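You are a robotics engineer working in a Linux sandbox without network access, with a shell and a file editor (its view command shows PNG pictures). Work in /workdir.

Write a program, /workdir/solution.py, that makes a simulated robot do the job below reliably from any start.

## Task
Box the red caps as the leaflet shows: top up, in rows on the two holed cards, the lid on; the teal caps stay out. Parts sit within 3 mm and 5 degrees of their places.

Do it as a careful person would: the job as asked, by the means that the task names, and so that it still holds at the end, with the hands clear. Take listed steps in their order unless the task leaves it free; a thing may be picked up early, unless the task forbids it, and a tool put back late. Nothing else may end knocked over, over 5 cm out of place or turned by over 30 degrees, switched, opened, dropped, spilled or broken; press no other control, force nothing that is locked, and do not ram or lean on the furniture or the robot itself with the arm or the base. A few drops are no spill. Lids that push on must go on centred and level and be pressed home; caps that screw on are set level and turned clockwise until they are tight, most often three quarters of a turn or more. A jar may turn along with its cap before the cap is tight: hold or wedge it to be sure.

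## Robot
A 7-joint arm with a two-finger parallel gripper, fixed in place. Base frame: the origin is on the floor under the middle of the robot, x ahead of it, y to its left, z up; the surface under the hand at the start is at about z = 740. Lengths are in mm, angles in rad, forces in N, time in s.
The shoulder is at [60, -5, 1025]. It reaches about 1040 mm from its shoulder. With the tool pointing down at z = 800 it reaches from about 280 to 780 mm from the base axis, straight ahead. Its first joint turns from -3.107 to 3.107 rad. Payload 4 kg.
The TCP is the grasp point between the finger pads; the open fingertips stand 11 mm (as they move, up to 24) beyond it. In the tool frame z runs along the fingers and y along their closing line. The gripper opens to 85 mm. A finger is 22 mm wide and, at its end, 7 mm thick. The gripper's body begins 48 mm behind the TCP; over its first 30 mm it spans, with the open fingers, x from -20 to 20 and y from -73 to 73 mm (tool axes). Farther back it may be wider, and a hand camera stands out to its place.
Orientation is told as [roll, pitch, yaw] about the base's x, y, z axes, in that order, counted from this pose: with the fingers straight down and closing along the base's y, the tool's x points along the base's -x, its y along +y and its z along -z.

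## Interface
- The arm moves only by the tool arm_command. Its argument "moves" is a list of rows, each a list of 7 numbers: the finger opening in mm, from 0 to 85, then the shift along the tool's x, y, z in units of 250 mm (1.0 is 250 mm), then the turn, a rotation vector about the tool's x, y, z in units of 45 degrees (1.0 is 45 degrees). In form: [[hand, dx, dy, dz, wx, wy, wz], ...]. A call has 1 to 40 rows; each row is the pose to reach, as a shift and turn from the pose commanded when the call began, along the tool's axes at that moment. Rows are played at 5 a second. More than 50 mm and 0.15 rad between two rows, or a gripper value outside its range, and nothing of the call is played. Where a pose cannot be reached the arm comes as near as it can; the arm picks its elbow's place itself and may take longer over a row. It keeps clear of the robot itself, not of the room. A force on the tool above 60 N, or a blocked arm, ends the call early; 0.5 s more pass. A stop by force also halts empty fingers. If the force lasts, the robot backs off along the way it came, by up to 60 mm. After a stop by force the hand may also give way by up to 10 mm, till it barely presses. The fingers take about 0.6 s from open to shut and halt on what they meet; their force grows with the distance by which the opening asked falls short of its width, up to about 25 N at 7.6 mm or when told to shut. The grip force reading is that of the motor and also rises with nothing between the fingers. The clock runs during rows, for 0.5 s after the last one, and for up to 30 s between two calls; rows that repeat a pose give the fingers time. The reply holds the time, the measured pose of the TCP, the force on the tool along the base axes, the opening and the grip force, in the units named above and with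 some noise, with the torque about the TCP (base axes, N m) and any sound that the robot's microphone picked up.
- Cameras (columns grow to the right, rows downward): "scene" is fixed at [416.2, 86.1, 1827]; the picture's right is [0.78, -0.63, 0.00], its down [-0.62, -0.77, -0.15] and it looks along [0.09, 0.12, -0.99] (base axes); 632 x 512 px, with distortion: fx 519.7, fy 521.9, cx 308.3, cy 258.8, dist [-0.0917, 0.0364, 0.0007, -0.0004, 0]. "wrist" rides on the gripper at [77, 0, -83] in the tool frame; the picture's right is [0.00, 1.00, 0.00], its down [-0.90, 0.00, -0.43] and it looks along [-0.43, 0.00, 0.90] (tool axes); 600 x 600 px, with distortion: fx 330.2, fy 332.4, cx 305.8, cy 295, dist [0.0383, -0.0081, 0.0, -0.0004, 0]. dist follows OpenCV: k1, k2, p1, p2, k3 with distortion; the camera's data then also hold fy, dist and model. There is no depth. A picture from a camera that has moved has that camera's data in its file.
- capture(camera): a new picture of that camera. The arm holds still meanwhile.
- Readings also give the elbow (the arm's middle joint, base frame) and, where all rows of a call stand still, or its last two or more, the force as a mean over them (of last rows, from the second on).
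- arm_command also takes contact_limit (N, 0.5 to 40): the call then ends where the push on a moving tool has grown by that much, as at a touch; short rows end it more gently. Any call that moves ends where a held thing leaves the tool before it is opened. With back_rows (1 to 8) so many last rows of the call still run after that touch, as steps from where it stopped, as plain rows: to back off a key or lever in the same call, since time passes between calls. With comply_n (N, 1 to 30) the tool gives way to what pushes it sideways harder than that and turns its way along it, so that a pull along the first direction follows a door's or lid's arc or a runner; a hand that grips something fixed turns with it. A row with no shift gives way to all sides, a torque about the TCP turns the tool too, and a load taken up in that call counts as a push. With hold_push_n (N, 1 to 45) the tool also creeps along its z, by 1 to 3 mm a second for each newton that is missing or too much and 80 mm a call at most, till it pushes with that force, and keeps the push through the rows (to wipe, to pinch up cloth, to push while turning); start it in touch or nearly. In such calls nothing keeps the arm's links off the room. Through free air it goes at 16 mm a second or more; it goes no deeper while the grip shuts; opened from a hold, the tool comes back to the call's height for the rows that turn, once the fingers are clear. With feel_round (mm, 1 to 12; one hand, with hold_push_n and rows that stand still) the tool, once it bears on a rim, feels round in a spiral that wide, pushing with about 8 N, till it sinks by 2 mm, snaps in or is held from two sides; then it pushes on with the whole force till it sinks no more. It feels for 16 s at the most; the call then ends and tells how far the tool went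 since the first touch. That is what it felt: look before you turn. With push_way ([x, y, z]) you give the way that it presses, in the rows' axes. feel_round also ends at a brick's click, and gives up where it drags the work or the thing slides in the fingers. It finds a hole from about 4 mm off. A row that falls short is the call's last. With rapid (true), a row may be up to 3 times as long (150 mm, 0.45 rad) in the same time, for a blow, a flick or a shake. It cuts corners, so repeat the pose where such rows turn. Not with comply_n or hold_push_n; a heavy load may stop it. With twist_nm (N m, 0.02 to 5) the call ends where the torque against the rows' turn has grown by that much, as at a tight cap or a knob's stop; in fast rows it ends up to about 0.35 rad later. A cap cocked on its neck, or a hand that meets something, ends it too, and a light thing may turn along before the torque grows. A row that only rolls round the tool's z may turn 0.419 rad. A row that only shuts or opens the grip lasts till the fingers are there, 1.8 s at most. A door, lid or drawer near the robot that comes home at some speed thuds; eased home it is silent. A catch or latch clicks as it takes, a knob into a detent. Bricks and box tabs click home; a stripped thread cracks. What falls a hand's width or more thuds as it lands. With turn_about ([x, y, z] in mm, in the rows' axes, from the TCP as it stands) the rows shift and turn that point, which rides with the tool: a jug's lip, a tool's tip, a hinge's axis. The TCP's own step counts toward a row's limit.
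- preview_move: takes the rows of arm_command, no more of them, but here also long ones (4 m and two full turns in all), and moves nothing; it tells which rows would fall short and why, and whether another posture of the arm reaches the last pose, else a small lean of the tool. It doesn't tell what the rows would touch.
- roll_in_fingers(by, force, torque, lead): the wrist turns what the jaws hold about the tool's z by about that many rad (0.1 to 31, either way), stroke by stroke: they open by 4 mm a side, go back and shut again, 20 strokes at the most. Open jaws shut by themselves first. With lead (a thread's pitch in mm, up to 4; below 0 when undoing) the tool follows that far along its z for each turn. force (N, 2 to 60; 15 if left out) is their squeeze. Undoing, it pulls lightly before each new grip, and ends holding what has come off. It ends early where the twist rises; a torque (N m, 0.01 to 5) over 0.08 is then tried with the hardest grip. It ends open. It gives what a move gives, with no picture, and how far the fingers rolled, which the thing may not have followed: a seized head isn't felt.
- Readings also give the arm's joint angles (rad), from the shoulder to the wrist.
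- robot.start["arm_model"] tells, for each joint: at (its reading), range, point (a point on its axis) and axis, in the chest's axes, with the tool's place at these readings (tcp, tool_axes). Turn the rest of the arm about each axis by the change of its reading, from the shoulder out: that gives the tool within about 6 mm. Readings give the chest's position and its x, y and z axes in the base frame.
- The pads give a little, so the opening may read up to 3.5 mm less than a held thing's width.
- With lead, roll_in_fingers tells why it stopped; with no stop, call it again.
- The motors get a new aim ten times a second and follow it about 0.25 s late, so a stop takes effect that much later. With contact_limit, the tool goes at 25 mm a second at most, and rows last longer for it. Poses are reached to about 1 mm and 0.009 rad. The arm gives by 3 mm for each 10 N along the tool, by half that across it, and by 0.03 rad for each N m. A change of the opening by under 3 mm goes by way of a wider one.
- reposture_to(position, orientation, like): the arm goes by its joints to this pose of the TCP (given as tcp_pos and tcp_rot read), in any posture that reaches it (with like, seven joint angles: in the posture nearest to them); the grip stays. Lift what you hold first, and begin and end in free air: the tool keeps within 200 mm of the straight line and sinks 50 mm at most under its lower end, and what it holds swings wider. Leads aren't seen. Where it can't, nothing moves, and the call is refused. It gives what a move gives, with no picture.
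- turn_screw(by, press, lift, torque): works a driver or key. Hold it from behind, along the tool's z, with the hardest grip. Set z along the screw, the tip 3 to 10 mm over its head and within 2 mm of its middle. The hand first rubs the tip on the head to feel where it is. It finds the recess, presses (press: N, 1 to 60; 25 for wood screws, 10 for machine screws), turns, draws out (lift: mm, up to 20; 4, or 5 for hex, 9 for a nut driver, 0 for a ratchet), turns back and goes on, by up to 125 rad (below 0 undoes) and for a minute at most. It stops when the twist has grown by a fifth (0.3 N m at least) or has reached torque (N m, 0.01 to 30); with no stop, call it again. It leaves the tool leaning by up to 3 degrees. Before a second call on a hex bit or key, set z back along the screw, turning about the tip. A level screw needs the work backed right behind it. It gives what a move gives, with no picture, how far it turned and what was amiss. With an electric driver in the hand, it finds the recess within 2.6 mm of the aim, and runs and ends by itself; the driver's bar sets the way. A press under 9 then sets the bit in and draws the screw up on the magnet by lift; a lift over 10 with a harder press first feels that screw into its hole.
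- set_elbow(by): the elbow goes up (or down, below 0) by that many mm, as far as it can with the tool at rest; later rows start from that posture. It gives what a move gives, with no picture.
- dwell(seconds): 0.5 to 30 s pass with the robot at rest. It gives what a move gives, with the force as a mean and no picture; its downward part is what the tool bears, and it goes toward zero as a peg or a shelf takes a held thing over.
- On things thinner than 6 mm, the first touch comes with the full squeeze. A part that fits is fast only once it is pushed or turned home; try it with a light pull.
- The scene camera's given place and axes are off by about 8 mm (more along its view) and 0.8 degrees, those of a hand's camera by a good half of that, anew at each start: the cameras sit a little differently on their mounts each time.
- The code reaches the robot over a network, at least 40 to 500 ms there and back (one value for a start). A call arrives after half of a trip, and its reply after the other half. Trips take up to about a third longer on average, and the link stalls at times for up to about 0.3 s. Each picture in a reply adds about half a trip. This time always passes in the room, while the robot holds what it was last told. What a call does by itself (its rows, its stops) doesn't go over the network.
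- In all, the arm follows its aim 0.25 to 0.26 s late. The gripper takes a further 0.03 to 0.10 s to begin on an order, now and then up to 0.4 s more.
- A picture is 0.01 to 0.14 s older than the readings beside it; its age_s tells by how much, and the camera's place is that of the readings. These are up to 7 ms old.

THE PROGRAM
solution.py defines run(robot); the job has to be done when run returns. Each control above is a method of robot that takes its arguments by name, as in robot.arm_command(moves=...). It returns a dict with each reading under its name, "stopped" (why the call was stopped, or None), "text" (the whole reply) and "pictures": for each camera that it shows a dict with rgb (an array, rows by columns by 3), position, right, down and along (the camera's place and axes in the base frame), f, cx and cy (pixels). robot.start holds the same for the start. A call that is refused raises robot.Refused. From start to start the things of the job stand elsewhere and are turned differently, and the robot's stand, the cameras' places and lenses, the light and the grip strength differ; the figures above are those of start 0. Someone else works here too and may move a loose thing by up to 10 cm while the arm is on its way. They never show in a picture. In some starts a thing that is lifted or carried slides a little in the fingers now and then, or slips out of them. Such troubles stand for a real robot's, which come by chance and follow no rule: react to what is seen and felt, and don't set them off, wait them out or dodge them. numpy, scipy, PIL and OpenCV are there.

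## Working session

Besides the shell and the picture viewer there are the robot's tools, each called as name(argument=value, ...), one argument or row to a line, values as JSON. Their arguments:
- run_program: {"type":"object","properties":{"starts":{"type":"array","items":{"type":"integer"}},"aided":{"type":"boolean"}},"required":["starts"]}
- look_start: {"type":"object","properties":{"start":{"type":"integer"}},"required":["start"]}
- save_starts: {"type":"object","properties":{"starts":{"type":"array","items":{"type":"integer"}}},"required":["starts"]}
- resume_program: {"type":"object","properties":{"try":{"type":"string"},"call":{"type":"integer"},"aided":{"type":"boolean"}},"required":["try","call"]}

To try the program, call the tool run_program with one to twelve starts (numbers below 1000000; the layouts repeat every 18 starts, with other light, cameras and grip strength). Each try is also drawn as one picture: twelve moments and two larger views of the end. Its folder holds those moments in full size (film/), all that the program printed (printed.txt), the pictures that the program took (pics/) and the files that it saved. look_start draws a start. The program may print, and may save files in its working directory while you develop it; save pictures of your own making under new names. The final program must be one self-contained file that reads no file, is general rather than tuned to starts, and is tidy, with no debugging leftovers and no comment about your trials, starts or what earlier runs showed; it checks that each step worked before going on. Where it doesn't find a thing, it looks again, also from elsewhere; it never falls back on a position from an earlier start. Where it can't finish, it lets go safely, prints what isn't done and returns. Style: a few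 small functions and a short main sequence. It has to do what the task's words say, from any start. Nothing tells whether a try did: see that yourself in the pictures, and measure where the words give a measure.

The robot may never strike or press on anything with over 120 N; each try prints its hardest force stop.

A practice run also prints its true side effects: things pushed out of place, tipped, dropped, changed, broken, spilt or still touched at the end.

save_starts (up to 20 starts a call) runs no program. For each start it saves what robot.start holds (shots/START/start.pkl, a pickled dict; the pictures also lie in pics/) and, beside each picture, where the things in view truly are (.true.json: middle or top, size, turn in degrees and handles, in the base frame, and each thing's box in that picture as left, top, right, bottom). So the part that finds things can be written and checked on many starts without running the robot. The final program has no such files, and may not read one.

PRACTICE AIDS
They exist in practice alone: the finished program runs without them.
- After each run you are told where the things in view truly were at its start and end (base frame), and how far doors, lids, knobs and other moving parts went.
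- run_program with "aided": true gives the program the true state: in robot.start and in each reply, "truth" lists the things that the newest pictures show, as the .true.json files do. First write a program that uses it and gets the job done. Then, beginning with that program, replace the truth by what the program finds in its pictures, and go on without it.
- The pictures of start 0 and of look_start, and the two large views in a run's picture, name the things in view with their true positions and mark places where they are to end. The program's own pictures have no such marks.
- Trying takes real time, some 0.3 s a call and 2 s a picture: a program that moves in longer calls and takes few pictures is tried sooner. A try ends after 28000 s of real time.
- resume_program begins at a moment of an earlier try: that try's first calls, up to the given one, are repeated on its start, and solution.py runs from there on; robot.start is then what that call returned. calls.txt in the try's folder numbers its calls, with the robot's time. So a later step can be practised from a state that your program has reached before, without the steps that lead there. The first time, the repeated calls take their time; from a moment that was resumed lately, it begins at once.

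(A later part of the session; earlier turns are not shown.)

View /workdir/dev/v20_L1.png

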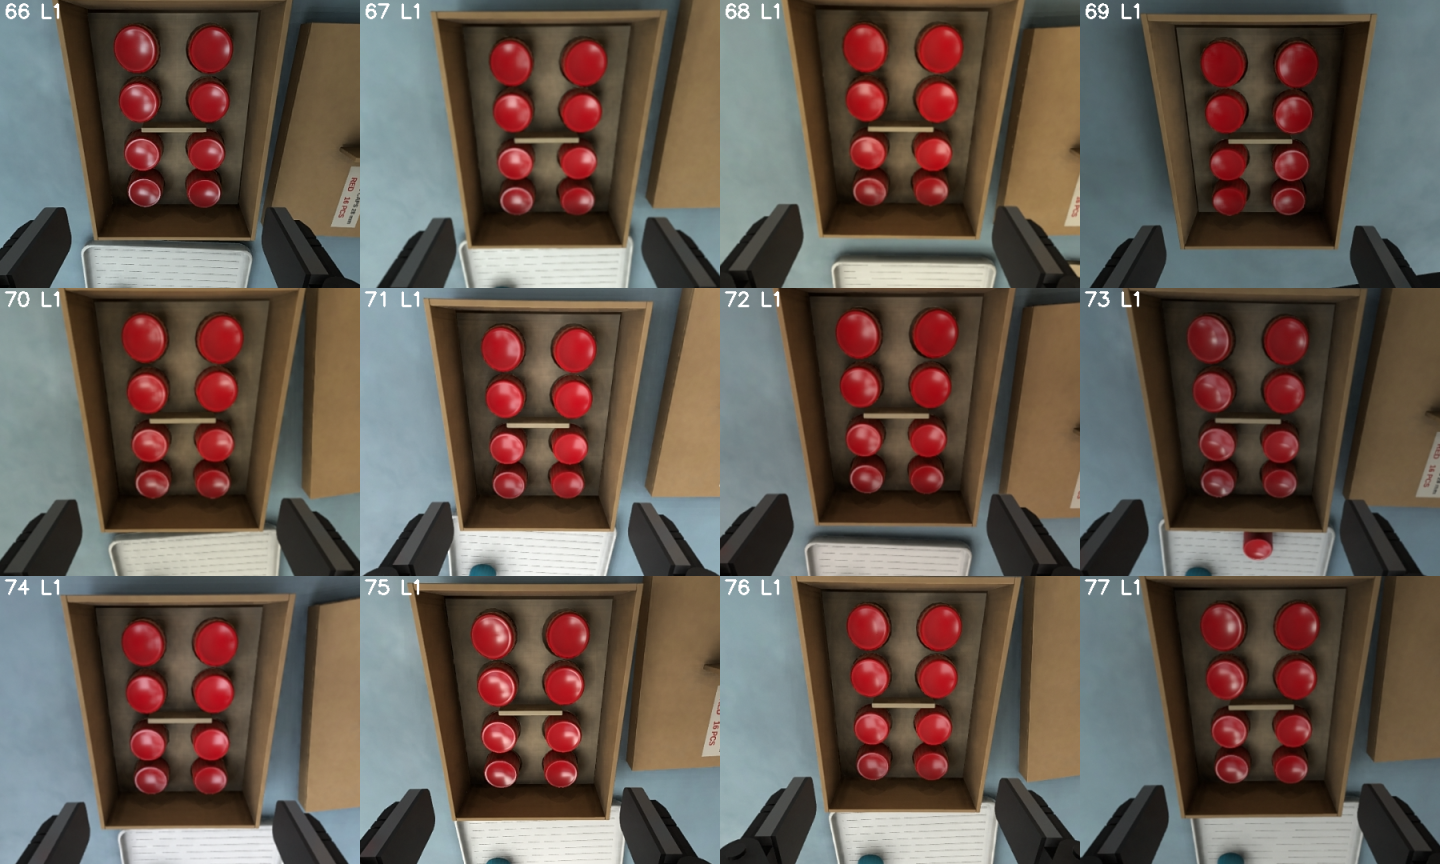

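View /workdir/dev/v20_L2.png

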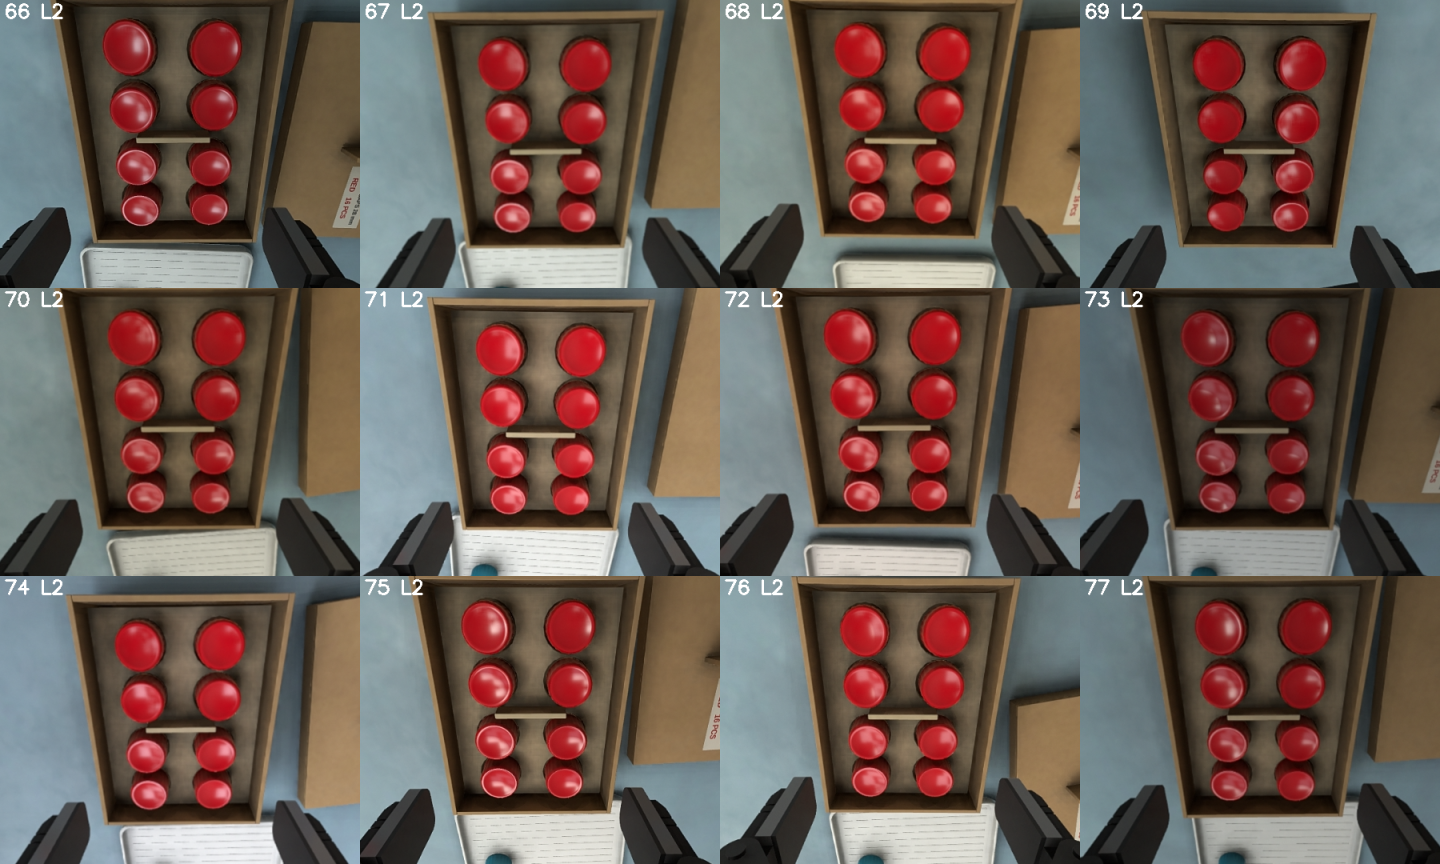

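```bash
cd /workdir && cat solution.py | sed -n 521,950p
```

```text
        guesses = tries[scores(tries.reshape(-1, 6)).reshape(16, -1).argmax(0), np.arange(len(guesses))]
    best = guesses[np.argsort(-scores(guesses))[:25]]
    return best_fit(shape, [Pose(*pair) for pair in zip(*poses(best))], views, FALLEN, (5, 3, 2, 2))


# ---------------------------------------------------------------- the arm

class Arm:
    """Moves the tool to poses in the base frame and keeps the newest readings."""

    def __init__(self, robot):
        self.robot = robot
        self.mount = np.zeros(6)
        self.gap = 85.0
        self.read(robot.start)
        self.aim = self.pose

    def read(self, reply):
        axes = Rotation.from_euler("xyz", reply["tcp_rot"]).as_matrix() @ DOWN_AXES
        self.pose = Pose(np.array(reply["tcp_pos"], float), axes)
        self.width = reply["finger_gap"]
        self.joints = reply["joint angles"]

    def play(self, poses, **options):
        """Runs through the poses. False if something ended that early."""
        for first in range(0, len(poses), 22):
            part = poses[first:first + 22]
            steps = [self.aim.inverse() @ pose for pose in part]
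            rows = [[self.gap, *(s.p / 250).tolist(), *(rotvec(s.R) * 4 / np.pi).tolist()] for s in steps]
            reply = self.robot.arm_command(moves=rows, **options)
            self.read(reply)
            self.aim = part[-1]
            miss = self.aim.inverse() @ self.pose
            if reply["stopped"] or np.linalg.norm(miss.p) > 8 or np.linalg.norm(rotvec(miss.R)) > 0.03:
                self.aim = self.pose
                return False
        return True

    def move(self, *goals, step=45.0, rest=2, **options):
        """Goes straight from goal to goal, turning the way that the last joint allows."""
        poses, start = [], self.aim
        for goal in goals:
            poses += between(start, goal, step) + [goal] * rest
            start = goal
        return self.play(poses, **options)

    def travel(self, goal, level, step):
        """Goes up to the level, across, and down to the goal."""
        corners = [end.lifted_to(level) for end in (self.aim, goal) if end.p[2] < level - 1]
        return self.move(*corners, goal, step=step)

    def settle(self, goal, within):
        """Makes up for the joints' friction till the measured pose is over the goal."""
        for _ in range(7):
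            shift, twist = goal.p - self.pose.p, rotvec(goal.R @ self.pose.R.T)
            if np.hypot(*shift[:2]) < within and abs(shift[2]) < 1 and np.linalg.norm(twist) < within / 90:
                break
            if not self.move(Pose(self.aim.p + 0.8 * shift, turn(0.7 * twist) @ self.aim.R), contact_limit=4):
                break

    def feel(self, by, force=4, step=5.0):
        """Shifts the tool till it touches something. True if it went all the way."""
        return self.move(self.aim.shifted(by), step=step, rest=1, contact_limit=force)

    def grip(self, gap):
        self.gap = float(gap)
        self.play([self.aim] * 3)

    def wound(self):
        """Whether the shoulder or the wrist has drifted toward the end of its range."""
        q = self.joints
        return abs(wrap(q[0] - bearing(self.pose.p - SHOULDER))) > 1.5 or abs(q[4]) > 1.8

    def unwind(self, goal):
        """Goes by the joints to the goal, if it can, with the elbow up and the wrist in mid range."""
        way = bearing(goal.p - SHOULDER)
        like = [way, 0.3, 0, 1.5, 0, 1.1, wrap(heading_of(goal.R) - way)]
        angles = Rotation.from_matrix(goal.R @ DOWN_AXES).as_euler("xyz")
        with suppress(self.robot.Refused):
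            self.read(self.robot.reposture_to(position=goal.p.tolist(), orientation=angles.tolist(),
                                              like=[float(q) for q in like]))
            self.aim = self.pose

    def look(self):
        self.play([self.aim])
        picture = self.robot.capture(camera="wrist")["pictures"]["wrist"]
        return View(picture, self.pose.p, self.width, self.mount)


def between(start, goal, step):
    """Poses from start to goal. The camera never swings through the robot's side."""
    a, b = (bearing(pose.p - SHOULDER) + wrap(heading_of(pose.R) - bearing(pose.p - SHOULDER))
            for pose in (start, goal))
    base = turn(-a * UP) @ start.R
    tip = rotvec(turn(-b * UP) @ goal.R @ base.T)
    n = int(max(np.linalg.norm(goal.p - start.p) / step, np.hypot(b - a, np.linalg.norm(tip)) / 0.11)) + 1
    return [Pose(start.p + t * (goal.p - start.p), turn((a + t * (b - a)) * UP) @ turn(t * tip) @ base)
            for t in np.arange(1, n + 1) / n]


def wrist_of(hand):
    return hand.p - WRIST_TO_TCP * hand.R[:, 2]


def reachable(hand, limit=720.0):
    """Whether the arm reaches this pose and the same pose a hand's width higher."""
    spans = [np.linalg.norm(wrist_of(hand) + z * UP - SHOULDER) for z in (0, 90)]
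    return 250 < min(spans) and max(spans) < limit and abs(wrap(heading_of(hand.R) - bearing(hand.p - SHOULDER))) < 2.3


def camera_pose(place, heading, lean, distance=0.0, row=0.0):
    """The tool pose with the camera this far from a place, which shows `row` below the picture's middle."""
    axes = hand_axes(heading, lean)
    sight = CAMERA_AXES @ unit(np.array([0, row, 1]))
    return Pose(np.array(place, float) - axes @ (CAMERA_AT + distance * sight), axes)


def facing(heading, place):
    """Of a heading and its opposite, the one that points away from the robot at this place."""
    return heading if np.cos(heading - bearing(place - SHOULDER)) > 0 else heading + np.pi


# ---------------------------------------------------------------- grasps

CAP_GAP, FIN_GAP = 39.0, 24.0
LEANS = np.radians([-25, 62])       # as far as the hand can lean just above the table
CRAMPED = 100.0                     # the cost of a grasp that has no room
Grasp = namedtuple("Grasp", "cost hand gap")


@lru_cache(maxsize=None)
def hand_points(gap):
    """Points all over the gripper and its camera."""
    blocks = hand_blocks(gap) + [block(24, 24, 30) + CAMERA_AT - 22 * UP, block(42, 42, 110) - 195 * UP]
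    t = np.linspace(0, 1, 7)[:, None, None, None]
    return np.unique(np.vstack([(b * t + b[:, None] * (1 - t)).reshape(-1, 3) for b in blocks]).round(), axis=0)


def distance_to(thing, points):
    """The least distance from the points to a thing that they come down on from above."""
    x, y, z = thing.pose.inverse().points(points).T
    if thing.shape.name == "cap":
        return np.maximum(np.hypot(x, y) - CAP_RADIUS, np.abs(z - CAP_HEIGHT / 2) - CAP_HEIGHT / 2).min()
    a, b, top = thing.shape.body.max(0)
    side = np.maximum(np.abs(x) - a, np.abs(y) - b)
    if thing.shape is CARTON or thing.shape is TRAY:
        return np.maximum(np.maximum(side, -side - (WALL if thing.shape is CARTON else 8)), z - top).min()
    fin = np.maximum(np.maximum(np.abs(x) - 2, np.abs(y) - 26), z - top - FIN_HEIGHT)
    return np.minimum(np.maximum(side, z - top), fin).min()


def room_for(hand, points, others):
    """How near the hand comes to other things, counted up to 5 mm."""
    points = hand.points(points)
    return min([5.0] + [distance_to(t, points) for t in others if apart(t.pose.p, hand.p) < 300])


def upright_lean(axis):
    """The hand's lean that stands a held cap upright, given the cap's axis in the tool frame."""
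    return np.arctan2(axis[0], -axis[2]) if abs(axis[1]) < 0.3 else 0.0


def cap_grasp(cap, axes):
    """The pads take the round side near the end that is, or is to come, uppermost, and the ends at their tops."""
    axis = cap.pose.R[:, 2]
    offset = 4 * UP if abs(axis @ axes[:, 1]) > 0.3 else 6 * axis if axis[2] > -0.7 else -6 * axis
    return Pose(cap.middle() + offset - axes[:, 2] * (fingertip(2 * CAP_RADIUS) - 4.5), axes)


def cap_grasps(cap, liked):
    """The grasps on a cap, each with a cost for the handling that it takes, cheapest first."""
    axis, grasps = cap.pose.R[:, 2], []
    for heading in (liked if abs(axis[2]) > 0.95 else bearing(axis)) + np.radians(np.arange(0, 360, 15)):
        across = abs(axis @ hand_axes(heading)[:, 1])
        width = round(2 * CAP_RADIUS * np.sqrt(1.001 - across ** 2) + CAP_HEIGHT * across)
        for lean in np.radians([-25, -12, 0, *range(10, 56, 4)]):
            axes = hand_axes(heading, lean)
            needed = upright_lean(axis @ axes)
            cost = 3 * abs(lean) + 0.2 * abs(wrap(heading - liked)) + 10 * min(across, 1 - across)
            cost += 4 * (abs(needed) > 0.05) + 3 * abs(needed) + 10 * abs(needed - np.clip(needed, *LEANS))
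            cost += 45 * (across > 0.3)     # only the round side lets the hand stand the cap up
            hand = cap_grasp(cap, axes)
            grasps += [Grasp(cost, hand, width + 8.0), Grasp(cost + 3, hand, width + 4.5)]
    return sorted(grasps, key=lambda grasp: grasp.cost)


def fin_grasp(thing):
    """The grasp on the fin of a card or the lid that leans no more than the reach needs, or None."""
    outward = np.pi / 2 * np.sign(thing.pose.R[:2, 1] @ (thing.pose.p - SHOULDER)[:2])
    for limit in (715, 728):
        for lean in np.radians(np.arange(0, 50, 2)):
            for heading in (outward, -outward):
                axes = hand_axes(heading, lean)
                tip = (thing.shape.top + 3) * UP + np.sin(lean) * (turn(heading * UP) @ [10, 0, 11])
                hand = thing.pose @ Pose(tip - axes[:, 2] * fingertip(WALL), axes)
                if reachable(hand, limit):
                    return hand
    return None


def resting_hand(thing):
    """The pose in which the shut fingers rest on the near side of a card or the lid, or None."""
    a, b, top = thing.shape.body.max(0) - [11, 11, 0]
    sides = thing.pose.points([(a, 0, top), (-a, 0, top), (0, b, top), (0, -b, top)])
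    spot = min(sides, key=lambda spot: apart(spot, SHOULDER))
    for lean in np.radians(np.arange(0, 62, 2)):
        axes = hand_axes(bearing(spot - SHOULDER), lean)
        hand = Pose(spot - axes @ [-11, 0, fingertip(0)], axes)
        if reachable(hand, 710):
            return hand
    return None


# ---------------------------------------------------------------- knowing where things are

class Bench:
    """The arm and what is known of the things on the table."""

    def __init__(self, robot):
        self.arm = Arm(robot)
        self.table = NOMINAL_TABLE
        self.middle = 80.0                  # the y that the work lies around
        self.carton = self.lid = None
        self.cards, self.caps = [], []      # those not yet in their places
        self.trays, self.teal_caps = [], []
        self.layers = 0                     # how many cards are in
        self.card, self.filled = None, []   # the upper one's pose in the carton, and its holes with caps
        self.full = self.closed = False     # whether that card was seen to be full, and the lid to be on
        self.held = self.grip = None        # a thing, and its pose in the hand
        self.source = None                  # where the card or lid taken last lay on the table
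        self.troubles = 0

    def cap_in(self, hole):
        return Thing(CAP, self.carton.pose @ self.card @ flat([*hole, HOLE_FLOOR]))

    def boxed_caps(self):
        return [self.cap_in(hole) for hole in self.filled]

    def things(self, but=None):
        boxed = [Thing(CARD, self.carton.pose @ self.card), *self.boxed_caps()] if self.layers else []
        things = [self.carton, self.lid, *self.cards, *self.caps, *self.trays, *self.teal_caps, *boxed]
        return [thing for thing in things if thing and thing is not but]

    def allows(self, hand):
        """Whether the arm reaches a pose with its wrist still over the work."""
        return reachable(hand) and abs(wrist_of(hand)[1] - self.middle) < 500

    def check_grip(self):
        if self.held:
            self.held.pose = self.arm.pose @ self.grip
            if self.arm.width < (15 if self.held.shape is CAP else 0.8):
                name, self.held = self.held.shape.name, None
                raise Trouble(f"a {name} slipped out of the fingers")

    def travel(self, goal):
        """Goes to a pose at a level where the hand and its load pass over everything.

        An arm that runs into the ends of its joints is given a new posture on the way.
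        """
        arm = self.arm
        points = np.vstack([hand_points(arm.gap), self.grip.points(self.held.shape.body) if self.held else np.zeros(3)])
        top = max([self.table + RIM] + [thing.body()[:, 2].max() for thing in self.things(but=self.held)])
        level = top + FIN_HEIGHT + 8 - min((points @ end.R[2]).min() for end in (arm.aim, goal))
        centre = np.array([520, self.middle, level + 100])
        for detour in (None, goal, Pose(centre, hand_axes(bearing(centre - SHOULDER))), goal):
            if detour:
                arm.move(arm.aim.lifted_to(level + 70))
                self.check_grip()
                arm.unwind(detour.lifted_to(level + 70))
            arrived = arm.travel(goal, level, 35 if self.held else 45)
            self.check_grip()
            if arrived and (detour or not arm.wound()):
                return
        raise Trouble("the arm did not get where it had to go")

    def look_from(self, hand):
        self.travel(hand)
        view = self.arm.look()
        self.check_grip()
        return view


def views_of(bench, place, distance, row, sides):
    """Pictures of a place from several sides, each given as a turn and a lean, or as near to that as the arm gets."""
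    views = []
    for side, lean in sides:
        hands = (camera_pose(place, bearing(place - SHOULDER) + side * (1 - t), lean + t * (0.9 - lean), distance, row)
                 for t in np.linspace(0, 1, 19))
        hand = next(filter(bench.allows, hands), None)
        if hand:
            views.append(bench.look_from(hand))
    return views


def overviews(bench, count):
    """Pictures from above that together cover the table, from other sides at each count."""
    bench.arm.grip(85)
    side = (0.8, -0.3, 0.3, -0.8)[count % 4]
    places = [(440, -290, 1), (720, -290, -1), (720, 0, 1), (440, 0, -1), (440, 290, 1), (720, 290, -1)]
    return [view for x, y, sign in places
            for view in views_of(bench, np.r_[x, bench.middle + y, bench.table], 450, -0.3, [(sign * side, 0.1)])]


def rim_of(carton):
    return carton.pose.points([0, 0, RIM])


def views_of_carton(bench):
    return views_of(bench, rim_of(bench.carton), 240, 0.0, ((1.4, 0.2), (0.0, 0.0), (-1.4, 0.2)))


def opening(bench, view):
    """The pixels that show the inside of the carton."""
    return view.covered([bench.carton.pose.points(rectangle(*OPENING, RIM))], -4)


def measure(bench, thing, views, slack=LYING, reaches=(12, 6, 3, 2), least=0.68):
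    """Measures the carton, the lid or a card by those of its edges that nothing hides. False if it is not there."""
    views = [view.only(~grown(view.patches[RED], 4)).without([bench.held] if bench.held else [], 8) for view in views]
    seen = Thing(thing.shape, thing.pose)
    if thing.shape is CARD and apart(thing.pose.p, bench.carton.pose.p) < 15:
        seen.shape = CARD_HOLES
        views = [view.only(opening(bench, view)) for view in views]
    there = refit(seen, views, slack, reaches, least)
    thing.pose = seen.pose
    return there


def relocate_carton(bench, views):
    carton = bench.carton
    if measure(bench, carton, views):
        return True
    for found in search(CARTON, [view.without([bench.held] if bench.held else [], 8) for view in views], bench.table):
        carton.pose = found.pose @ flat([0, 0, 0], np.pi * (found.pose.R[:, 0] @ carton.pose.R[:, 0] < 0))
        return True
    return False


def relocate(bench, thing, views):
    """Finds the lid or a loose card again: lying on the table or in its place, or else leaning."""
    views = [view.without([card for card in bench.cards if card is not thing], 3) for view in views]
    goal = bench.carton.pose @ flat([0, 0, card_height(bench.layers) if thing.shape is CARD else LID_HEIGHT])
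    for guess in [thing.pose, *(found.pose for found in search(thing.shape, views, bench.table)), goal]:
        seen = Thing(thing.shape, guess)
        if guess.tilt() < 0.03 and measure(bench, seen, views):
            thing.pose = seen.pose
            return
    fallen = [search_fallen(thing.shape, views, bench.table, place.p) for place in (thing.pose, bench.source or goal)]
    guesses = [Thing(thing.shape, thing.pose), Thing(thing.shape, goal), *(seen for _, seen in fallen if seen)]
    leaning = [seen for seen in guesses if measure(bench, seen, views, FALLEN, least=0.6)]
    if leaning:
        thing.pose = max(leaning, key=lambda seen: sum(match_edges(view, seen, 2).good.sum() for view in views)).pose


def take_stock(bench, views):
    """Lists the trays, the teal caps and the red caps that are not yet boxed."""
    parts = [bench.carton, bench.lid, *bench.cards]
    bench.trays = [tray for tray in search(TRAY, views, bench.table)
                   if all(tray.beyond(part.pose.p) > 0 or part.pose.p[2] > bench.table + 2.5 for part in parts)]
    bench.teal_caps = find_caps(TEAL_CAP, views, bench.table)
    bench.caps = find_caps(CAP, [view.without(bench.boxed_caps(), 3) for view in views], bench.table)


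def survey(bench):
    """Finds all the things, and with them the table's height and the camera's place on the hand."""
    arm = bench.arm
    arm.unwind(camera_pose([610, bench.middle, bench.table + 500], 0.15, 0.3))
    views = [arm.look()]
    caps = standing_caps(views, bench.table)
    if caps:
        bench.middle = np.mean(np.percentile([cap.pose.p[1] for cap in caps], [10, 90]))
    for count in range(3):
        views = views[:1] + overviews(bench, count)
        caps = standing_caps(views, bench.table)
        fit(caps, views, STANDING, (10, 8, 5, 3, 2), calibrate=True)
        cartons, cards, lids = (search(shape, views, bench.table) for shape in (CARTON, CARD, LID))
        if cartons and lids and len(cards) >= 2:
            break
    else:
        raise Trouble("the carton, the two cards and the lid were not all found")
    bench.carton, bench.cards, bench.lid = cartons[0], cards[:2], lids[0]
    bench.middle = bench.carton.pose.p[1]
    if bench.carton.pose.R[:, 1] @ (bench.carton.pose.p - SHOULDER) < 0:
        bench.carton.pose = bench.carton.pose @ flat([0, 0, 0], np.pi)
    views += views_of(bench, rim_of(bench.carton), 190, -0.2, ((1.4, 0.0), (1.4, 0.6), (-1.4, 0.0)))
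    parts = [bench.carton, bench.lid, *bench.cards]
    fit(parts + caps, views, (20, 20, 3, 1e-4, 1e-4, 0.2), (5, 3, 2, 2), calibrate=True)
    bench.table = np.median([part.pose.p[2] for part in parts])
    take_stock(bench, views)


def look_again(bench):
    """Finds everything anew after a step that did not work."""
    far = overviews(bench, bench.troubles)
    relocate_carton(bench, far)
    near = views_of_carton(bench)
    relocate_carton(bench, near)
    for thing in [*bench.cards, bench.lid]:
        relocate(bench, thing, far + near)
    take_stock(bench, far + near)


def examine(bench, cap, count):
    """Looks at a cap from three sides, other ones at each count, to learn how it lies."""
    bench.arm.grip(85)
    known = [other for other in bench.caps if other is not cap] + bench.boxed_caps()
    sides = [(side + 0.5 * ((count + 1) % 3 - 1), 0.12 * (count % 2)) for side in (1.4, 0, -1.4)]
    views = [view.without(known, 3) for view in views_of(bench, cap.middle(), 210, 0.0, sides)]
    if bench.carton.beyond(cap.middle()) < 0:
        views = [view.only(opening(bench, view) | ~view.covered([bench.carton.body()], 2)) for view in views]
    found = [other for other in find_caps(CAP, views, bench.table) if apart(other.middle(), cap.middle()) < 40]
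    if not found:
        raise Trouble("a cap is not where it was")
    axis, cap.pose = cap.pose.R[:, 2], found[0].pose
    if abs(cap.pose.R[2, 2]) > 0.5:
        axis = -UP if hollow(cap, views) else UP
    if cap.pose.R[:, 2] @ axis < 0:
        cap.set_axes(cap.pose.R @ turn([np.pi, 0, 0]))
        refit(cap, views, FALLEN, (5, 3, 2))


# ---------------------------------------------------------------- taking and putting down

def close_on(bench, thing, hand, way, widths):
    """Comes in against `way` to the grasp and shuts the fingers. False, and backs off, if they hold no such thing."""
    arm, gap = bench.arm, bench.arm.gap
    if arm.move(hand.shifted(16 * way), step=10, contact_limit=4):
        arm.settle(hand.shifted(16 * way), within=1.0)
        for _ in range(2):
            free = arm.feel(way * (way @ (hand.p - arm.pose.p)))
```

```bash
cd /workdir && cat solution.py | sed -n 951,1380p
```

```text
            short = way @ (arm.pose.p - hand.p)
            if short < 1.5 or not free:
                break
        if short < 2:
            arm.grip(0)
            if widths[0] < arm.width < widths[1]:
                bench.held, bench.grip = thing, arm.pose.inverse() @ thing.pose
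                return True
            arm.grip(gap)
    arm.move(arm.aim.shifted(40 * way), step=15)
    return False


def let_go(bench, gap):
    bench.check_grip()
    bench.held = None
    bench.arm.grip(gap)


def free_spot(bench):
    """The tool pose that sets the held thing, as upright as the hand can, on an open part of the table."""
    things, body = bench.things(but=bench.held), bench.held.shape.body
    load = np.vstack([along_loop(body[body[:, 2] == 0] * k, 8.0)[0] for k in (0.3, 0.65, 1)])
    points = np.vstack([hand_points(CAP_GAP), bench.grip.points(load)])
    x, y = np.meshgrid(np.arange(360, 660, 15), bench.middle + np.arange(-330, 331, 15))
    spots = [p for p in np.c_[x.ravel(), y.ravel(), np.full(x.size, bench.table)] if 330 < apart(p, SHOULDER) < 600]
    wanted = body.max() + 60
    spots.sort(key=lambda p: 0.03 * apart(p, bench.arm.pose.p) - min([wanted] + [t.beyond(p) for t in things]))
    lean = np.clip(upright_lean(bench.grip.R[:, 2]), *LEANS)
    for spot in spots:
        axes = hand_axes(bearing(spot - SHOULDER) + np.copysign(np.pi / 2, spot[1] - bench.middle), lean)
        corners = bench.grip.points(body) @ axes.T
        hand = Pose(spot - [*corners.mean(0)[:2], corners[:, 2].min()], axes)
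        if bench.allows(hand) and room_for(hand, points, things) >= 5:
            return hand
    raise Trouble("there is no free place on the table")


def put_down(bench):
    """Puts a card or the lid back where it lay on the table, if the arm gets there, and all else on a free spot."""
    thing = bench.held
    hand = bench.source @ bench.grip.inverse() if bench.source and thing.shape is not CAP else None
    if not (hand and reachable(hand, 730)):
        hand = free_spot(bench)
    bench.travel(hand.shifted(20 * UP))
    bench.arm.feel(-26 * UP, force=3, step=3)
    let_go(bench, bench.arm.width + 9)
    if thing.shape is CAP and thing.pose.tilt() < 0.55:
        thing.pose = flat([*thing.middle()[:2], bench.table])


def draw(bench, hand, way):
    """Lets the shut fingers come down on a thing at this pose and draws it along the table."""
    arm = bench.arm
    arm.grip(0)
    bench.travel(hand.shifted(45 * UP))
    if not arm.feel(-53 * UP, force=2, step=4):
        arm.move(arm.aim.shifted(way), step=2, hold_push_n=3, push_way=(-UP @ hand.R).tolist())
        arm.aim = arm.pose
    arm.move(arm.aim.shifted(45 * UP), step=15)


def draw_nearer(bench, thing):
    """Draws a card or the lid into the hand's reach, by the shortest way that is clear."""
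    hand, others = resting_hand(thing), bench.things(but=thing)
    inward = unit((SHOULDER - thing.pose.p) * [1, 1, 0])
    ways = [length * turn(side * UP) @ inward for length in range(20, 160, 10) for side in (0, 0.35, -0.35, 0.7, -0.7)]
    ways = [way for way in ways if fin_grasp(Thing(thing.shape, thing.pose.shifted(way - 25 * inward)))]
    if not (hand and ways):
        raise Trouble(f"the {thing.shape.name} is out of reach")
    points = np.vstack([hand_points(0), hand.inverse().points(along_loop(thing.body()[-4:], 6.0)[0])])
    rooms = [min(room_for(hand.shifted(t * way), points, others) for t in (0.25, 0.5, 0.75, 1)) for way in ways]
    way = ways[np.argmin(np.linalg.norm(ways, axis=1) - 12 * np.array(rooms))]
    draw(bench, hand, way)
    thing.pose = thing.pose.shifted(way)


def take_by_fin(bench, thing):
    """Picks up a card or the lid."""
    if not fin_grasp(thing):
        draw_nearer(bench, thing)
    bench.arm.grip(FIN_GAP)
    view = bench.look_from(fin_grasp(thing).shifted(55 * thing.pose.R[:, 2]))
    if not (measure(bench, thing, [view]) or measure(bench, thing, [view], FALLEN, least=0.6)):
        raise Trouble(f"the {thing.shape.name} is not where it was")
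    hand = fin_grasp(thing)
    if not (hand and close_on(bench, thing, hand, thing.pose.R[:, 2], (1, 7))):
        raise Trouble(f"the {thing.shape.name} could not be picked up")
    if thing.pose.p[2] < bench.table + 2.5:
        bench.source = thing.pose


def row_heading(bench):
    return facing(bearing(bench.carton.pose.R[:, 0]), bench.carton.pose.p)


def best_cap_grasp(bench, cap):
    """The grasp with the most room for the hand and the least handling."""
    others, best = bench.things(but=cap), Grasp(np.inf, None, CAP_GAP)
    for cost, hand, gap in cap_grasps(cap, row_heading(bench)):
        if cost < best.cost and bench.allows(hand):
            room = room_for(hand, hand_points(gap), others)
            best = min(best, Grasp(cost + 5 - room + CRAMPED * (room < 1), hand, gap), key=lambda grasp: grasp.cost)
    return best


def astray(bench, cap):
    """Whether a cap does anything but stand top up on the table or a tray."""
    on_part = any(part.beyond(cap.middle()) < 0 for part in [bench.carton, bench.lid, *bench.cards])
    return on_part or cap.pose.tilt() > 0.2 or abs(cap.pose.p[2] - bench.table - TRAY_FLOOR / 2) > 7


def stands_top_up(bench, cap, view):
    """Measures a cap that should stand on the table or a tray."""
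    seen = Thing(CAP, flat(cap.pose.p))
    if not refit(seen, [view], STANDING, least=0.8) or hollow(seen, [view]):
        return False
    gap = bench.table + TRAY_FLOOR * any(tray.beyond(seen.pose.p) < 0 for tray in bench.trays) - seen.pose.p[2]
    if abs(gap) > 3.2:
        return False
    cap.pose = seen.pose.shifted(gap * UP)
    fit([cap], [view], LEVEL, (4, 2))
    return True


def hover_over(bench, cap):
    """Goes to above the best grasp on a cap. That grasp, and whether the cap is seen to stand as it should."""
    grasp = best_cap_grasp(bench, cap)
    if grasp.hand is None:
        raise Trouble("a cap is out of reach")
    bench.arm.grip(grasp.gap)
    view = bench.look_from(grasp.hand.shifted(50 * UP))
    return grasp, not astray(bench, cap) and stands_top_up(bench, cap, view)


def draw_clear(bench, cap):
    """Draws a cap away from what hems it in."""
    middle = cap.middle()
    walls = [thing for thing in bench.things(but=cap) if thing.body()[:, 2].max() > middle[2] - 5]
    way = max(circle(14, 0), key=lambda way: min([99] + [abs(wall.beyond(middle + way)) for wall in walls]))
    top = np.r_[middle[:2], cap.body()[:, 2].max() + fingertip(0)]
    hands = [Pose(top, hand_axes(row_heading(bench) + k * np.pi / 2)) for k in (0, 1, -1)]
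    draw(bench, max(hands, key=lambda hand: (bench.allows(hand), room_for(hand, hand_points(0), walls))), way)


def next_cap(bench):
    """A cap that has fallen into the carton, else one that is astray, else the easiest."""
    if not bench.caps:
        raise Trouble("no more red caps can be found")
    return min(bench.caps, key=lambda cap: (
        bench.carton.beyond(cap.middle()) > 0, not astray(bench, cap),
        best_cap_grasp(bench, cap).cost + apart(cap.pose.p, bench.carton.pose.p) / 300))


def take_cap(bench):
    """Picks up a cap from straight above. One that cannot be taken so is first stood on a free spot."""
    for attempt in range(10):
        cap = next_cap(bench)
        grasp, plain = (None, False) if astray(bench, cap) else hover_over(bench, cap)
        if not plain:
            examine(bench, cap, attempt + bench.troubles)
            grasp, plain = hover_over(bench, cap)
        if grasp.cost < CRAMPED and close_on(bench, cap, cap_grasp(cap, grasp.hand.R), UP, (17, 38)):
            if plain and abs(upright_lean(bench.grip.R[:, 2])) < 0.05:
                return
            put_down(bench)
        elif grasp.cost < CRAMPED and plain:
            raise Trouble("a cap could not be picked up")
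        else:
            draw_clear(bench, cap)
    raise Trouble("no cap could be stood upright")


# ---------------------------------------------------------------- the job

def measure_carton(bench, view):
    """Measures the carton in a close picture, and in doubt from farther off."""
    if measure(bench, bench.carton, [view], least=0.6):
        return
    hand, before = bench.arm.aim, bench.carton.body()
    if not relocate_carton(bench, views_of(bench, rim_of(bench.carton), 330, -0.55, ((1.4, 0), (0, 0), (-1.4, 0)))):
        raise Trouble("the carton is not where it was")
    if np.abs(bench.carton.body() - before).max() > 5:
        raise CartonMoved("the carton has been moved")
    bench.travel(hand)


def view_from_above(bench):
    """A picture of the whole carton between the wide open fingers, with the carton measured in it."""
    hand = camera_pose(rim_of(bench.carton), row_heading(bench), 0.0, 180, -0.06)
    bench.travel(hand)
    bench.arm.grip(85)
    view = bench.look_from(hand)
    measure_carton(bench, view)
    return view


def measure_grip(bench, view):
    """Measures how the held thing sits in the fingers, in which it may have slid."""
    shape = bench.held.shape
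    if shape is CAP:
        slides = [(0, 0, 0)]
        slack, least, view = (4, 1, 0.01, 1e-4, 1e-4, 1e-4), 0.68, view.without(bench.boxed_caps(), 3)
    else:
        slides = [(x, z, pitch) for pitch in (0, -0.2, 0.2) for x in (0, -8, 8) for z in (0, 7)]
        slack, least, view = (10, 2, 10, 0.02, 0.2, 0.02), 0.6, view.only(~grown(view.patches[RED], 4))
    guesses = [view.hand @ Pose(np.array([x, 0, z]), turn([0, pitch, 0])) @ bench.grip for x, z, pitch in slides]
    score, seen = best_fit(shape, guesses, [view], slack, (16, 8, 4, 2, 2), view.hand.R, enough=0.8)
    if shape is CAP and score < 0.9:
        sunk = best_fit(shape, guesses, [view], (4, 1, 4, 1e-4, 1e-4, 1e-4), (16, 8, 4, 2, 2), view.hand.R)
        score, seen = sunk if sunk[0] > score + 0.05 else (score, seen)
    if score < least:
        raise Trouble(f"a {shape.name} does not sit right in the fingers")
    bench.held.pose, bench.grip = seen.pose, view.hand.inverse() @ seen.pose


def set_down(bench, hand):
    """Lowers the held thing to the hand's goal, taking aim at the carton's rim and just over the goal.

    True if it touched down at the goal's height.
    """
    arm, rim = bench.arm, bench.table + RIM - (hand @ bench.grip).p[2]
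    arm.move(hand.shifted((rim + 15) * UP))
    for height in (rim + 2.5, 6):
        free = arm.feel((hand.p[2] + height - arm.pose.p[2]) * UP, step=8)
        bench.check_grip()
        if not free:
            return False
        arm.settle(hand.shifted(height * UP), within=0.6)
    arm.feel((hand.p[2] - 4 - arm.pose.p[2]) * UP, force=3, step=2)
    bench.check_grip()
    if not -2.5 < arm.pose.p[2] - hand.p[2] < 1.6:
        return False
    if apart(arm.pose.p, hand.p) > 0.9:
        arm.settle(Pose(np.r_[hand.p[:2], arm.pose.p[2] + 0.6], hand.R), within=0.7)
    return True


def bring_to_carton(bench, height):
    """Sets the held card or lid down in the middle of the carton, either way round, its underside at this height."""
    def goal():
        place = np.r_[bench.carton.pose.p[:2], bench.table + height]
        hands = [Pose(place, bench.carton.pose.R @ turn(yaw * UP)) @ bench.grip.inverse() for yaw in (0, np.pi)]
        return min(hands, key=lambda hand: abs(wrap(heading_of(hand.R) - bearing(place - SHOULDER))))

    for _ in range(3):
        hand = goal()
        back = turn(heading_of(hand.R) * UP)[:, 0] * (36 + 60 * hand.R[2, 0])       # so that the far wall shows
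        view = bench.look_from(hand.shifted((RIM + 15 - height) * UP - back))
        measure_grip(bench, view)
        measure_carton(bench, view)
        if set_down(bench, goal()):
            return
    raise Trouble(f"the {bench.held.shape.name} does not go into its place")


def misplaced(bench, thing, height):
    """How far the corners of a card or the lid are from their places on the carton."""
    corners = rectangle(60, 40, 0)
    pose = bench.carton.pose.inverse() @ thing.pose
    return np.abs(pose.points(corners * np.sign(pose.R[0, 0])) - corners - height * UP).max()


def lay_card(bench):
    """Lays a card on the carton's floor or on the first layer of caps."""
    if not bench.held:
        take_by_fin(bench, min(bench.cards, key=lambda card: apart(card.pose.p, bench.carton.pose.p)))
    card, height = bench.held, card_height(bench.layers)
    bring_to_carton(bench, height)
    let_go(bench, 14)
    seen = measure(bench, card, [view_from_above(bench)], (3, 3, 2, 0.02, 0.02, 0.03), (5, 3, 2))
    if not seen or misplaced(bench, card, height) > 1.6:
        raise Trouble("a card does not lie in its place")
    pose = bench.carton.pose.inverse() @ card.pose
    bench.card, bench.filled, bench.full = pose @ flat([0, 0, 0], np.pi * (pose.R[0, 0] < 0)), [], False
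    bench.cards.remove(card)
    bench.layers += 1


def hole_view(bench, hole, heading):
    """A picture of a hole past the held cap, with the carton and the card measured in it."""
    ahead = turn(heading * UP)[:, 0]
    place = bench.carton.pose.points([*hole, RIM + 54])
    place -= ahead * max(ahead @ (place - bench.carton.pose.p) + 10, 0)
    view = bench.look_from(Pose(place, hand_axes(heading)))
    measure_carton(bench, view)
    card = Thing(CARD, bench.carton.pose @ bench.card)
    measure(bench, card, [view], (1, 1, 0.01, 1e-4, 1e-4, 0.005), (5, 3, 2), least=0.6)
    bench.card = bench.carton.pose.inverse() @ card.pose
    return view


def seat_cap(bench, hole):
    """Stands a cap in a hole of the upper card."""
    if not bench.held:
        take_cap(bench)
    cap, heading = bench.held, row_heading(bench)
    for _ in range(3):
        measure_grip(bench, hole_view(bench, hole, heading))
        on_card = bench.card.points([*hole, 0])
        place = bench.carton.pose.points(on_card + np.clip([*hole, 0] - on_card, -1.5, 1.5) / 3)
        place[2] = bench.table + card_height(bench.layers - 1) + HOLE_FLOOR
        if set_down(bench, Pose(place - hand_axes(heading) @ bench.grip.p, hand_axes(heading))):
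            let_go(bench, 2 * CAP_RADIUS + 4)
            bench.caps.remove(cap)
            bench.filled.append(hole)
            return
    raise Trouble("a cap does not go into its hole")


def stands_in(bench, hole, views):
    """Whether a cap stands top up in its place in a hole of the upper card."""
    top = Thing(CAP_TOP, bench.cap_in(hole).pose)
    seen = refit(top, views, LEVEL, (6, 3, 2), least=0.55)
    return seen and not hollow(top, views) and apart(bench.carton.pose.inverse().points(top.pose.p), hole) < 2.5


def check_caps(bench):
    """Makes sure of the caps on the upper card, in doubt from more sides. Any not in its place is loose again."""
    views = [view_from_above(bench)]
    wrong = [hole for hole in bench.filled if not stands_in(bench, hole, views)]
    if wrong:
        views = views_of_carton(bench)
        relocate_carton(bench, views)
        wrong = [hole for hole in wrong if not stands_in(bench, hole, views)]
    if wrong:
        bench.filled = [hole for hole in bench.filled if hole not in wrong]
        raise Trouble("a cap does not stand in its place")


def uncover(bench):
    """Takes a card or the lid that has fallen on the carton off it again."""
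    for thing in [*bench.cards, bench.lid]:
        if thing.pose.p[2] > bench.table + RIM / 3:
            take_by_fin(bench, thing)
            put_down(bench)


def fill_card(bench):
    """Fills the far row, then the near one, each from the camera's end so that the next hole shows."""
    if bench.filled and not bench.held:
        uncover(bench)
        check_caps(bench)
    forward = np.cos(row_heading(bench) - bearing(bench.carton.pose.R[:, 0])) > 0
    for hole in sorted(HOLES, key=lambda hole: (-hole[1], -hole[0] if forward else hole[0])):
        if hole not in bench.filled:
            seat_cap(bench, hole)
            check_caps(bench)
    bench.full = True


def close_lid(bench):
    """Puts the lid on and presses it home."""
    if not bench.held:
        take_by_fin(bench, bench.lid)
    bring_to_carton(bench, LID_HEIGHT)
    bench.arm.feel(-5 * UP, force=10, step=1)
    let_go(bench, 18)
    view = bench.look_from(camera_pose(rim_of(bench.carton), row_heading(bench), 0.0, 200, -0.2))
    seen = measure(bench, bench.lid, [view], (5, 5, 5, 0.05, 0.05, 0.05))
    if not seen or misplaced(bench, bench.lid, LID_HEIGHT) > 2.8:
        raise Trouble("the lid does not sit in its place")
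    bench.closed = True


def recover(bench, trouble):
    """Gets ready for another try. What the hand holds stays in it if only the carton has moved."""
    if bench.held:
        if isinstance(trouble, CartonMoved):
            return
        put_down(bench)
    bench.full = False
    look_again(bench)


def next_step(bench):
    if bench.layers and not bench.full:
        fill_card(bench)
    elif bench.layers < 2:
        lay_card(bench)
    else:
        close_lid(bench)


def pack(bench):
    """Goes through the steps. After each trouble it looks again and takes up what is still to do."""
    trouble = None
    while not bench.closed:
        try:
            if trouble:
                recover(bench, trouble)
                trouble = None
            next_step(bench)
        except (Trouble, bench.arm.robot.Refused) as error:
            trouble = error
            bench.troubles += 1
            print(f"Trouble: {trouble}.")
            if bench.troubles > MOST_TROUBLES:
                raise


def withdraw(bench):
    """Sets down whatever the hand still holds and takes the hand away from the work."""
    arm = bench.arm
    with suppress(Trouble, arm.robot.Refused):
        if bench.held:
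            put_down(bench)
    if bench.held:
        arm.feel((bench.table - arm.pose.p[2]) * UP, force=3)
        arm.grip(arm.width + 9)
    arm.move(arm.aim.lifted_to(bench.table + 220), step=25)


def run(robot):
    bench = Bench(robot)
    try:
        survey(bench)
        pack(bench)
        print("Done: both cards and all 16 red caps are in the carton, and the lid is on.")
    except (Trouble, robot.Refused) as trouble:
        boxed = 8 * max(bench.layers - 1, 0) + len(bench.filled)
        print(f"Not done: {trouble}. {bench.layers} of 2 cards and {boxed} of 16 caps are in; the lid is not on.")
    withdraw(bench)
```

```bash
cd /workdir && head -c 1500 runs/020_start69/calls.txt; echo; wc runs/020_start69/calls.txt; sed -n 25,70p runs/020_start69/calls.txt | cut -c1-260
```

```text
1 8.0 s reposture_to
2 8.8 s arm_command
3 8.8 s capture
4 10.1 s arm_command
5 12.4 s arm_command
6 13.2 s arm_command
7 13.3 s capture
8 16.9 s arm_command
9 17.7 s arm_command
10 17.7 s capture
11 22.0 s arm_command
12 22.7 s arm_command
13 22.8 s capture
14 26.2 s arm_command
15 27.0 s arm_command
16 27.0 s capture
17 31.9 s arm_command
18 32.6 s arm_command
19 32.6 s capture
20 36.7 s arm_command
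21 37.5 s arm_command
22 37.5 s capture
23 63.5 s arm_command
24 64.3 s arm_command
25 64.3 s capture
26 66.6 s arm_command
27 67.3 s arm_command
28 67.4 s capture
29 72.4 s arm_command
30 74.4 s arm_command
31 75.1 s arm_command
32 75.2 s capture
33 89.8 s arm_command
34 93.6 s arm_command
35 94.3 s arm_command
36 94.4 s capture
37 97.0 s arm_command
38 98.2 s arm_command
39 99.8 s arm_command
40 101.1 s arm_command
41 106.3 s arm_command
42 107.4 s arm_command
43 108.2 s arm_command
44 108.2 s capture
45 109.8 s arm_command
46 111.1 s arm_command
47 113.7 s arm_command
48 114.8 s arm_command
49 116.6 s arm_command
50 117.9 s arm_command
51 122.9 s arm_command
52 124.7 s arm_command
53 125.8 s arm_command
54 126.6 s arm_command
55 126.6 s capture
56 129.2 s arm_command
57 131.6 s arm_command
58 132.3 s arm_command
59 132.4 s capture
60 134.8 s arm_command
61 135.9 s arm_command
62 137.5 s arm_command
63 138.9 s arm_command
64 142.2 s arm_command
65 143.0 s arm_command
66 143.0 s capture
67 144.6 s arm_command
68 145.9 s arm_command
69 147.0 s arm_command
70 149.5 s arm_command

  591  2364 13707 runs/020_start69/calls.txt
25 64.3 s capture
26 66.6 s arm_command
27 67.3 s arm_command
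28 67.4 s capture
29 72.4 s arm_command
30 74.4 s arm_command
31 75.1 s arm_command
32 75.2 s capture
33 89.8 s arm_command
34 93.6 s arm_command
35 94.3 s arm_command
36 94.4 s capture
37 97.0 s arm_command
38 98.2 s arm_command
39 99.8 s arm_command
40 101.1 s arm_command
41 106.3 s arm_command
42 107.4 s arm_command
43 108.2 s arm_command
44 108.2 s capture
45 109.8 s arm_command
46 111.1 s arm_command
47 113.7 s arm_command
48 114.8 s arm_command
49 116.6 s arm_command
50 117.9 s arm_command
51 122.9 s arm_command
52 124.7 s arm_command
53 125.8 s arm_command
54 126.6 s arm_command
55 126.6 s capture
56 129.2 s arm_command
57 131.6 s arm_command
58 132.3 s arm_command
59 132.4 s capture
60 134.8 s arm_command
61 135.9 s arm_command
62 137.5 s arm_command
63 138.9 s arm_command
64 142.2 s arm_command
65 143.0 s arm_command
66 143.0 s capture
67 144.6 s arm_command
68 145.9 s arm_command
69 147.0 s arm_command
70 149.5 s arm_command
```

View /workdir/runs/020_start74/film.png

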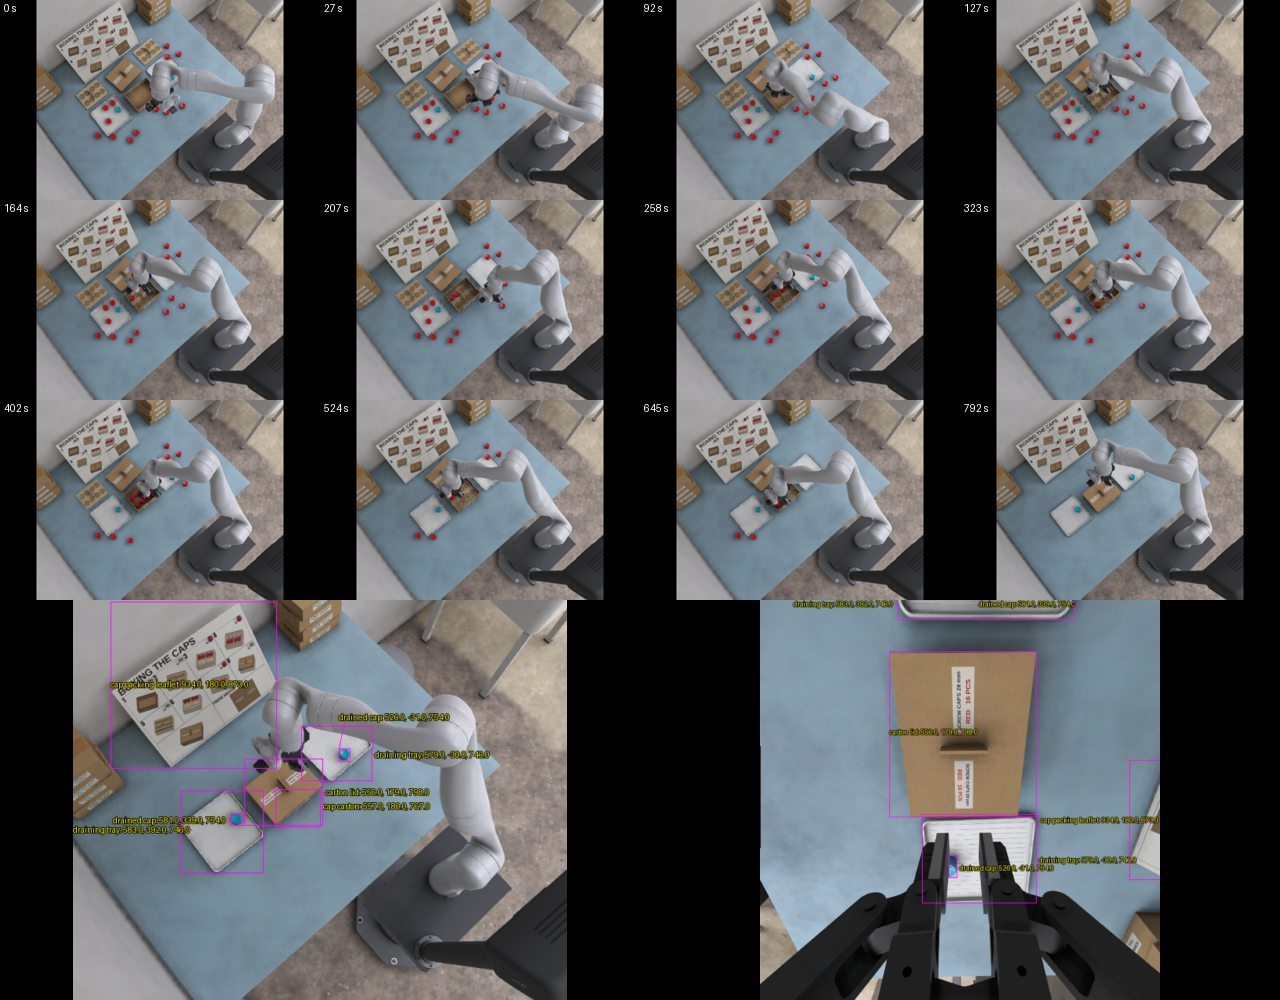

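save_starts(
  starts=[74],
)

```text
shots/74: start.pkl, pics/000_scene.true.json, pics/000_wrist.true.json
```

```bash
cd /workdir && cat dev/mont.py; for s in 69 70 76; do echo == $s; python3 - <<EOF
import re
L=[l.split() for l in open('runs/020_start$s/calls.txt')]
prev=0
out=[]
for l in L:
    t=float(l[1])
    if t-prev>12: out.append((l[0],t,round(t-prev)))
    prev=t
print(out)
EOF
done; ls runs/020_start69/pics | head -20
```

```text
import sys,cv2,numpy as np
def mont(ims,out,cols=3,s=1.0):
    ims=[cv2.imread(i) if isinstance(i,str) else i for i in ims]
    ims=[cv2.resize(i,None,fx=s,fy=s,interpolation=cv2.INTER_CUBIC if s>1 else cv2.INTER_AREA) for i in ims]
    H=max(i.shape[0] for i in ims);W=max(i.shape[1] for i in ims)
    ims=[cv2.copyMakeBorder(i,0,H-i.shape[0],0,W-i.shape[1],0) for i in ims]
    while len(ims)%cols: ims.append(ims[0]*0)
    cv2.imwrite(out,np.vstack([np.hstack(ims[k:k+cols]) for k in range(0,len(ims),cols)]))
if __name__=='__main__': mont(sys.argv[4:],sys.argv[1],int(sys.argv[2]),float(sys.argv[3]))
== 69
[('23', 63.5, 26), ('33', 89.8, 15), ('293', 488.3, 24)]
== 70
[('23', 69.2, 27), ('33', 97.6, 15), ('240', 462.0, 26)]
== 76
[('23', 63.3, 26), ('33', 92.9, 17), ('529', 887.0, 21)]
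000_scene.json
000_scene.png
000_wrist.json
000_wrist.png
004_wrist.json
004_wrist.png
009_wrist.json
009_wrist.png
012_wrist.json
012_wrist.png
016_wrist.json
016_wrist.png
019_wrist.json
019_wrist.png
024_wrist.json
024_wrist.png
027_wrist.json
027_wrist.png
031_wrist.json
031_wrist.png
```

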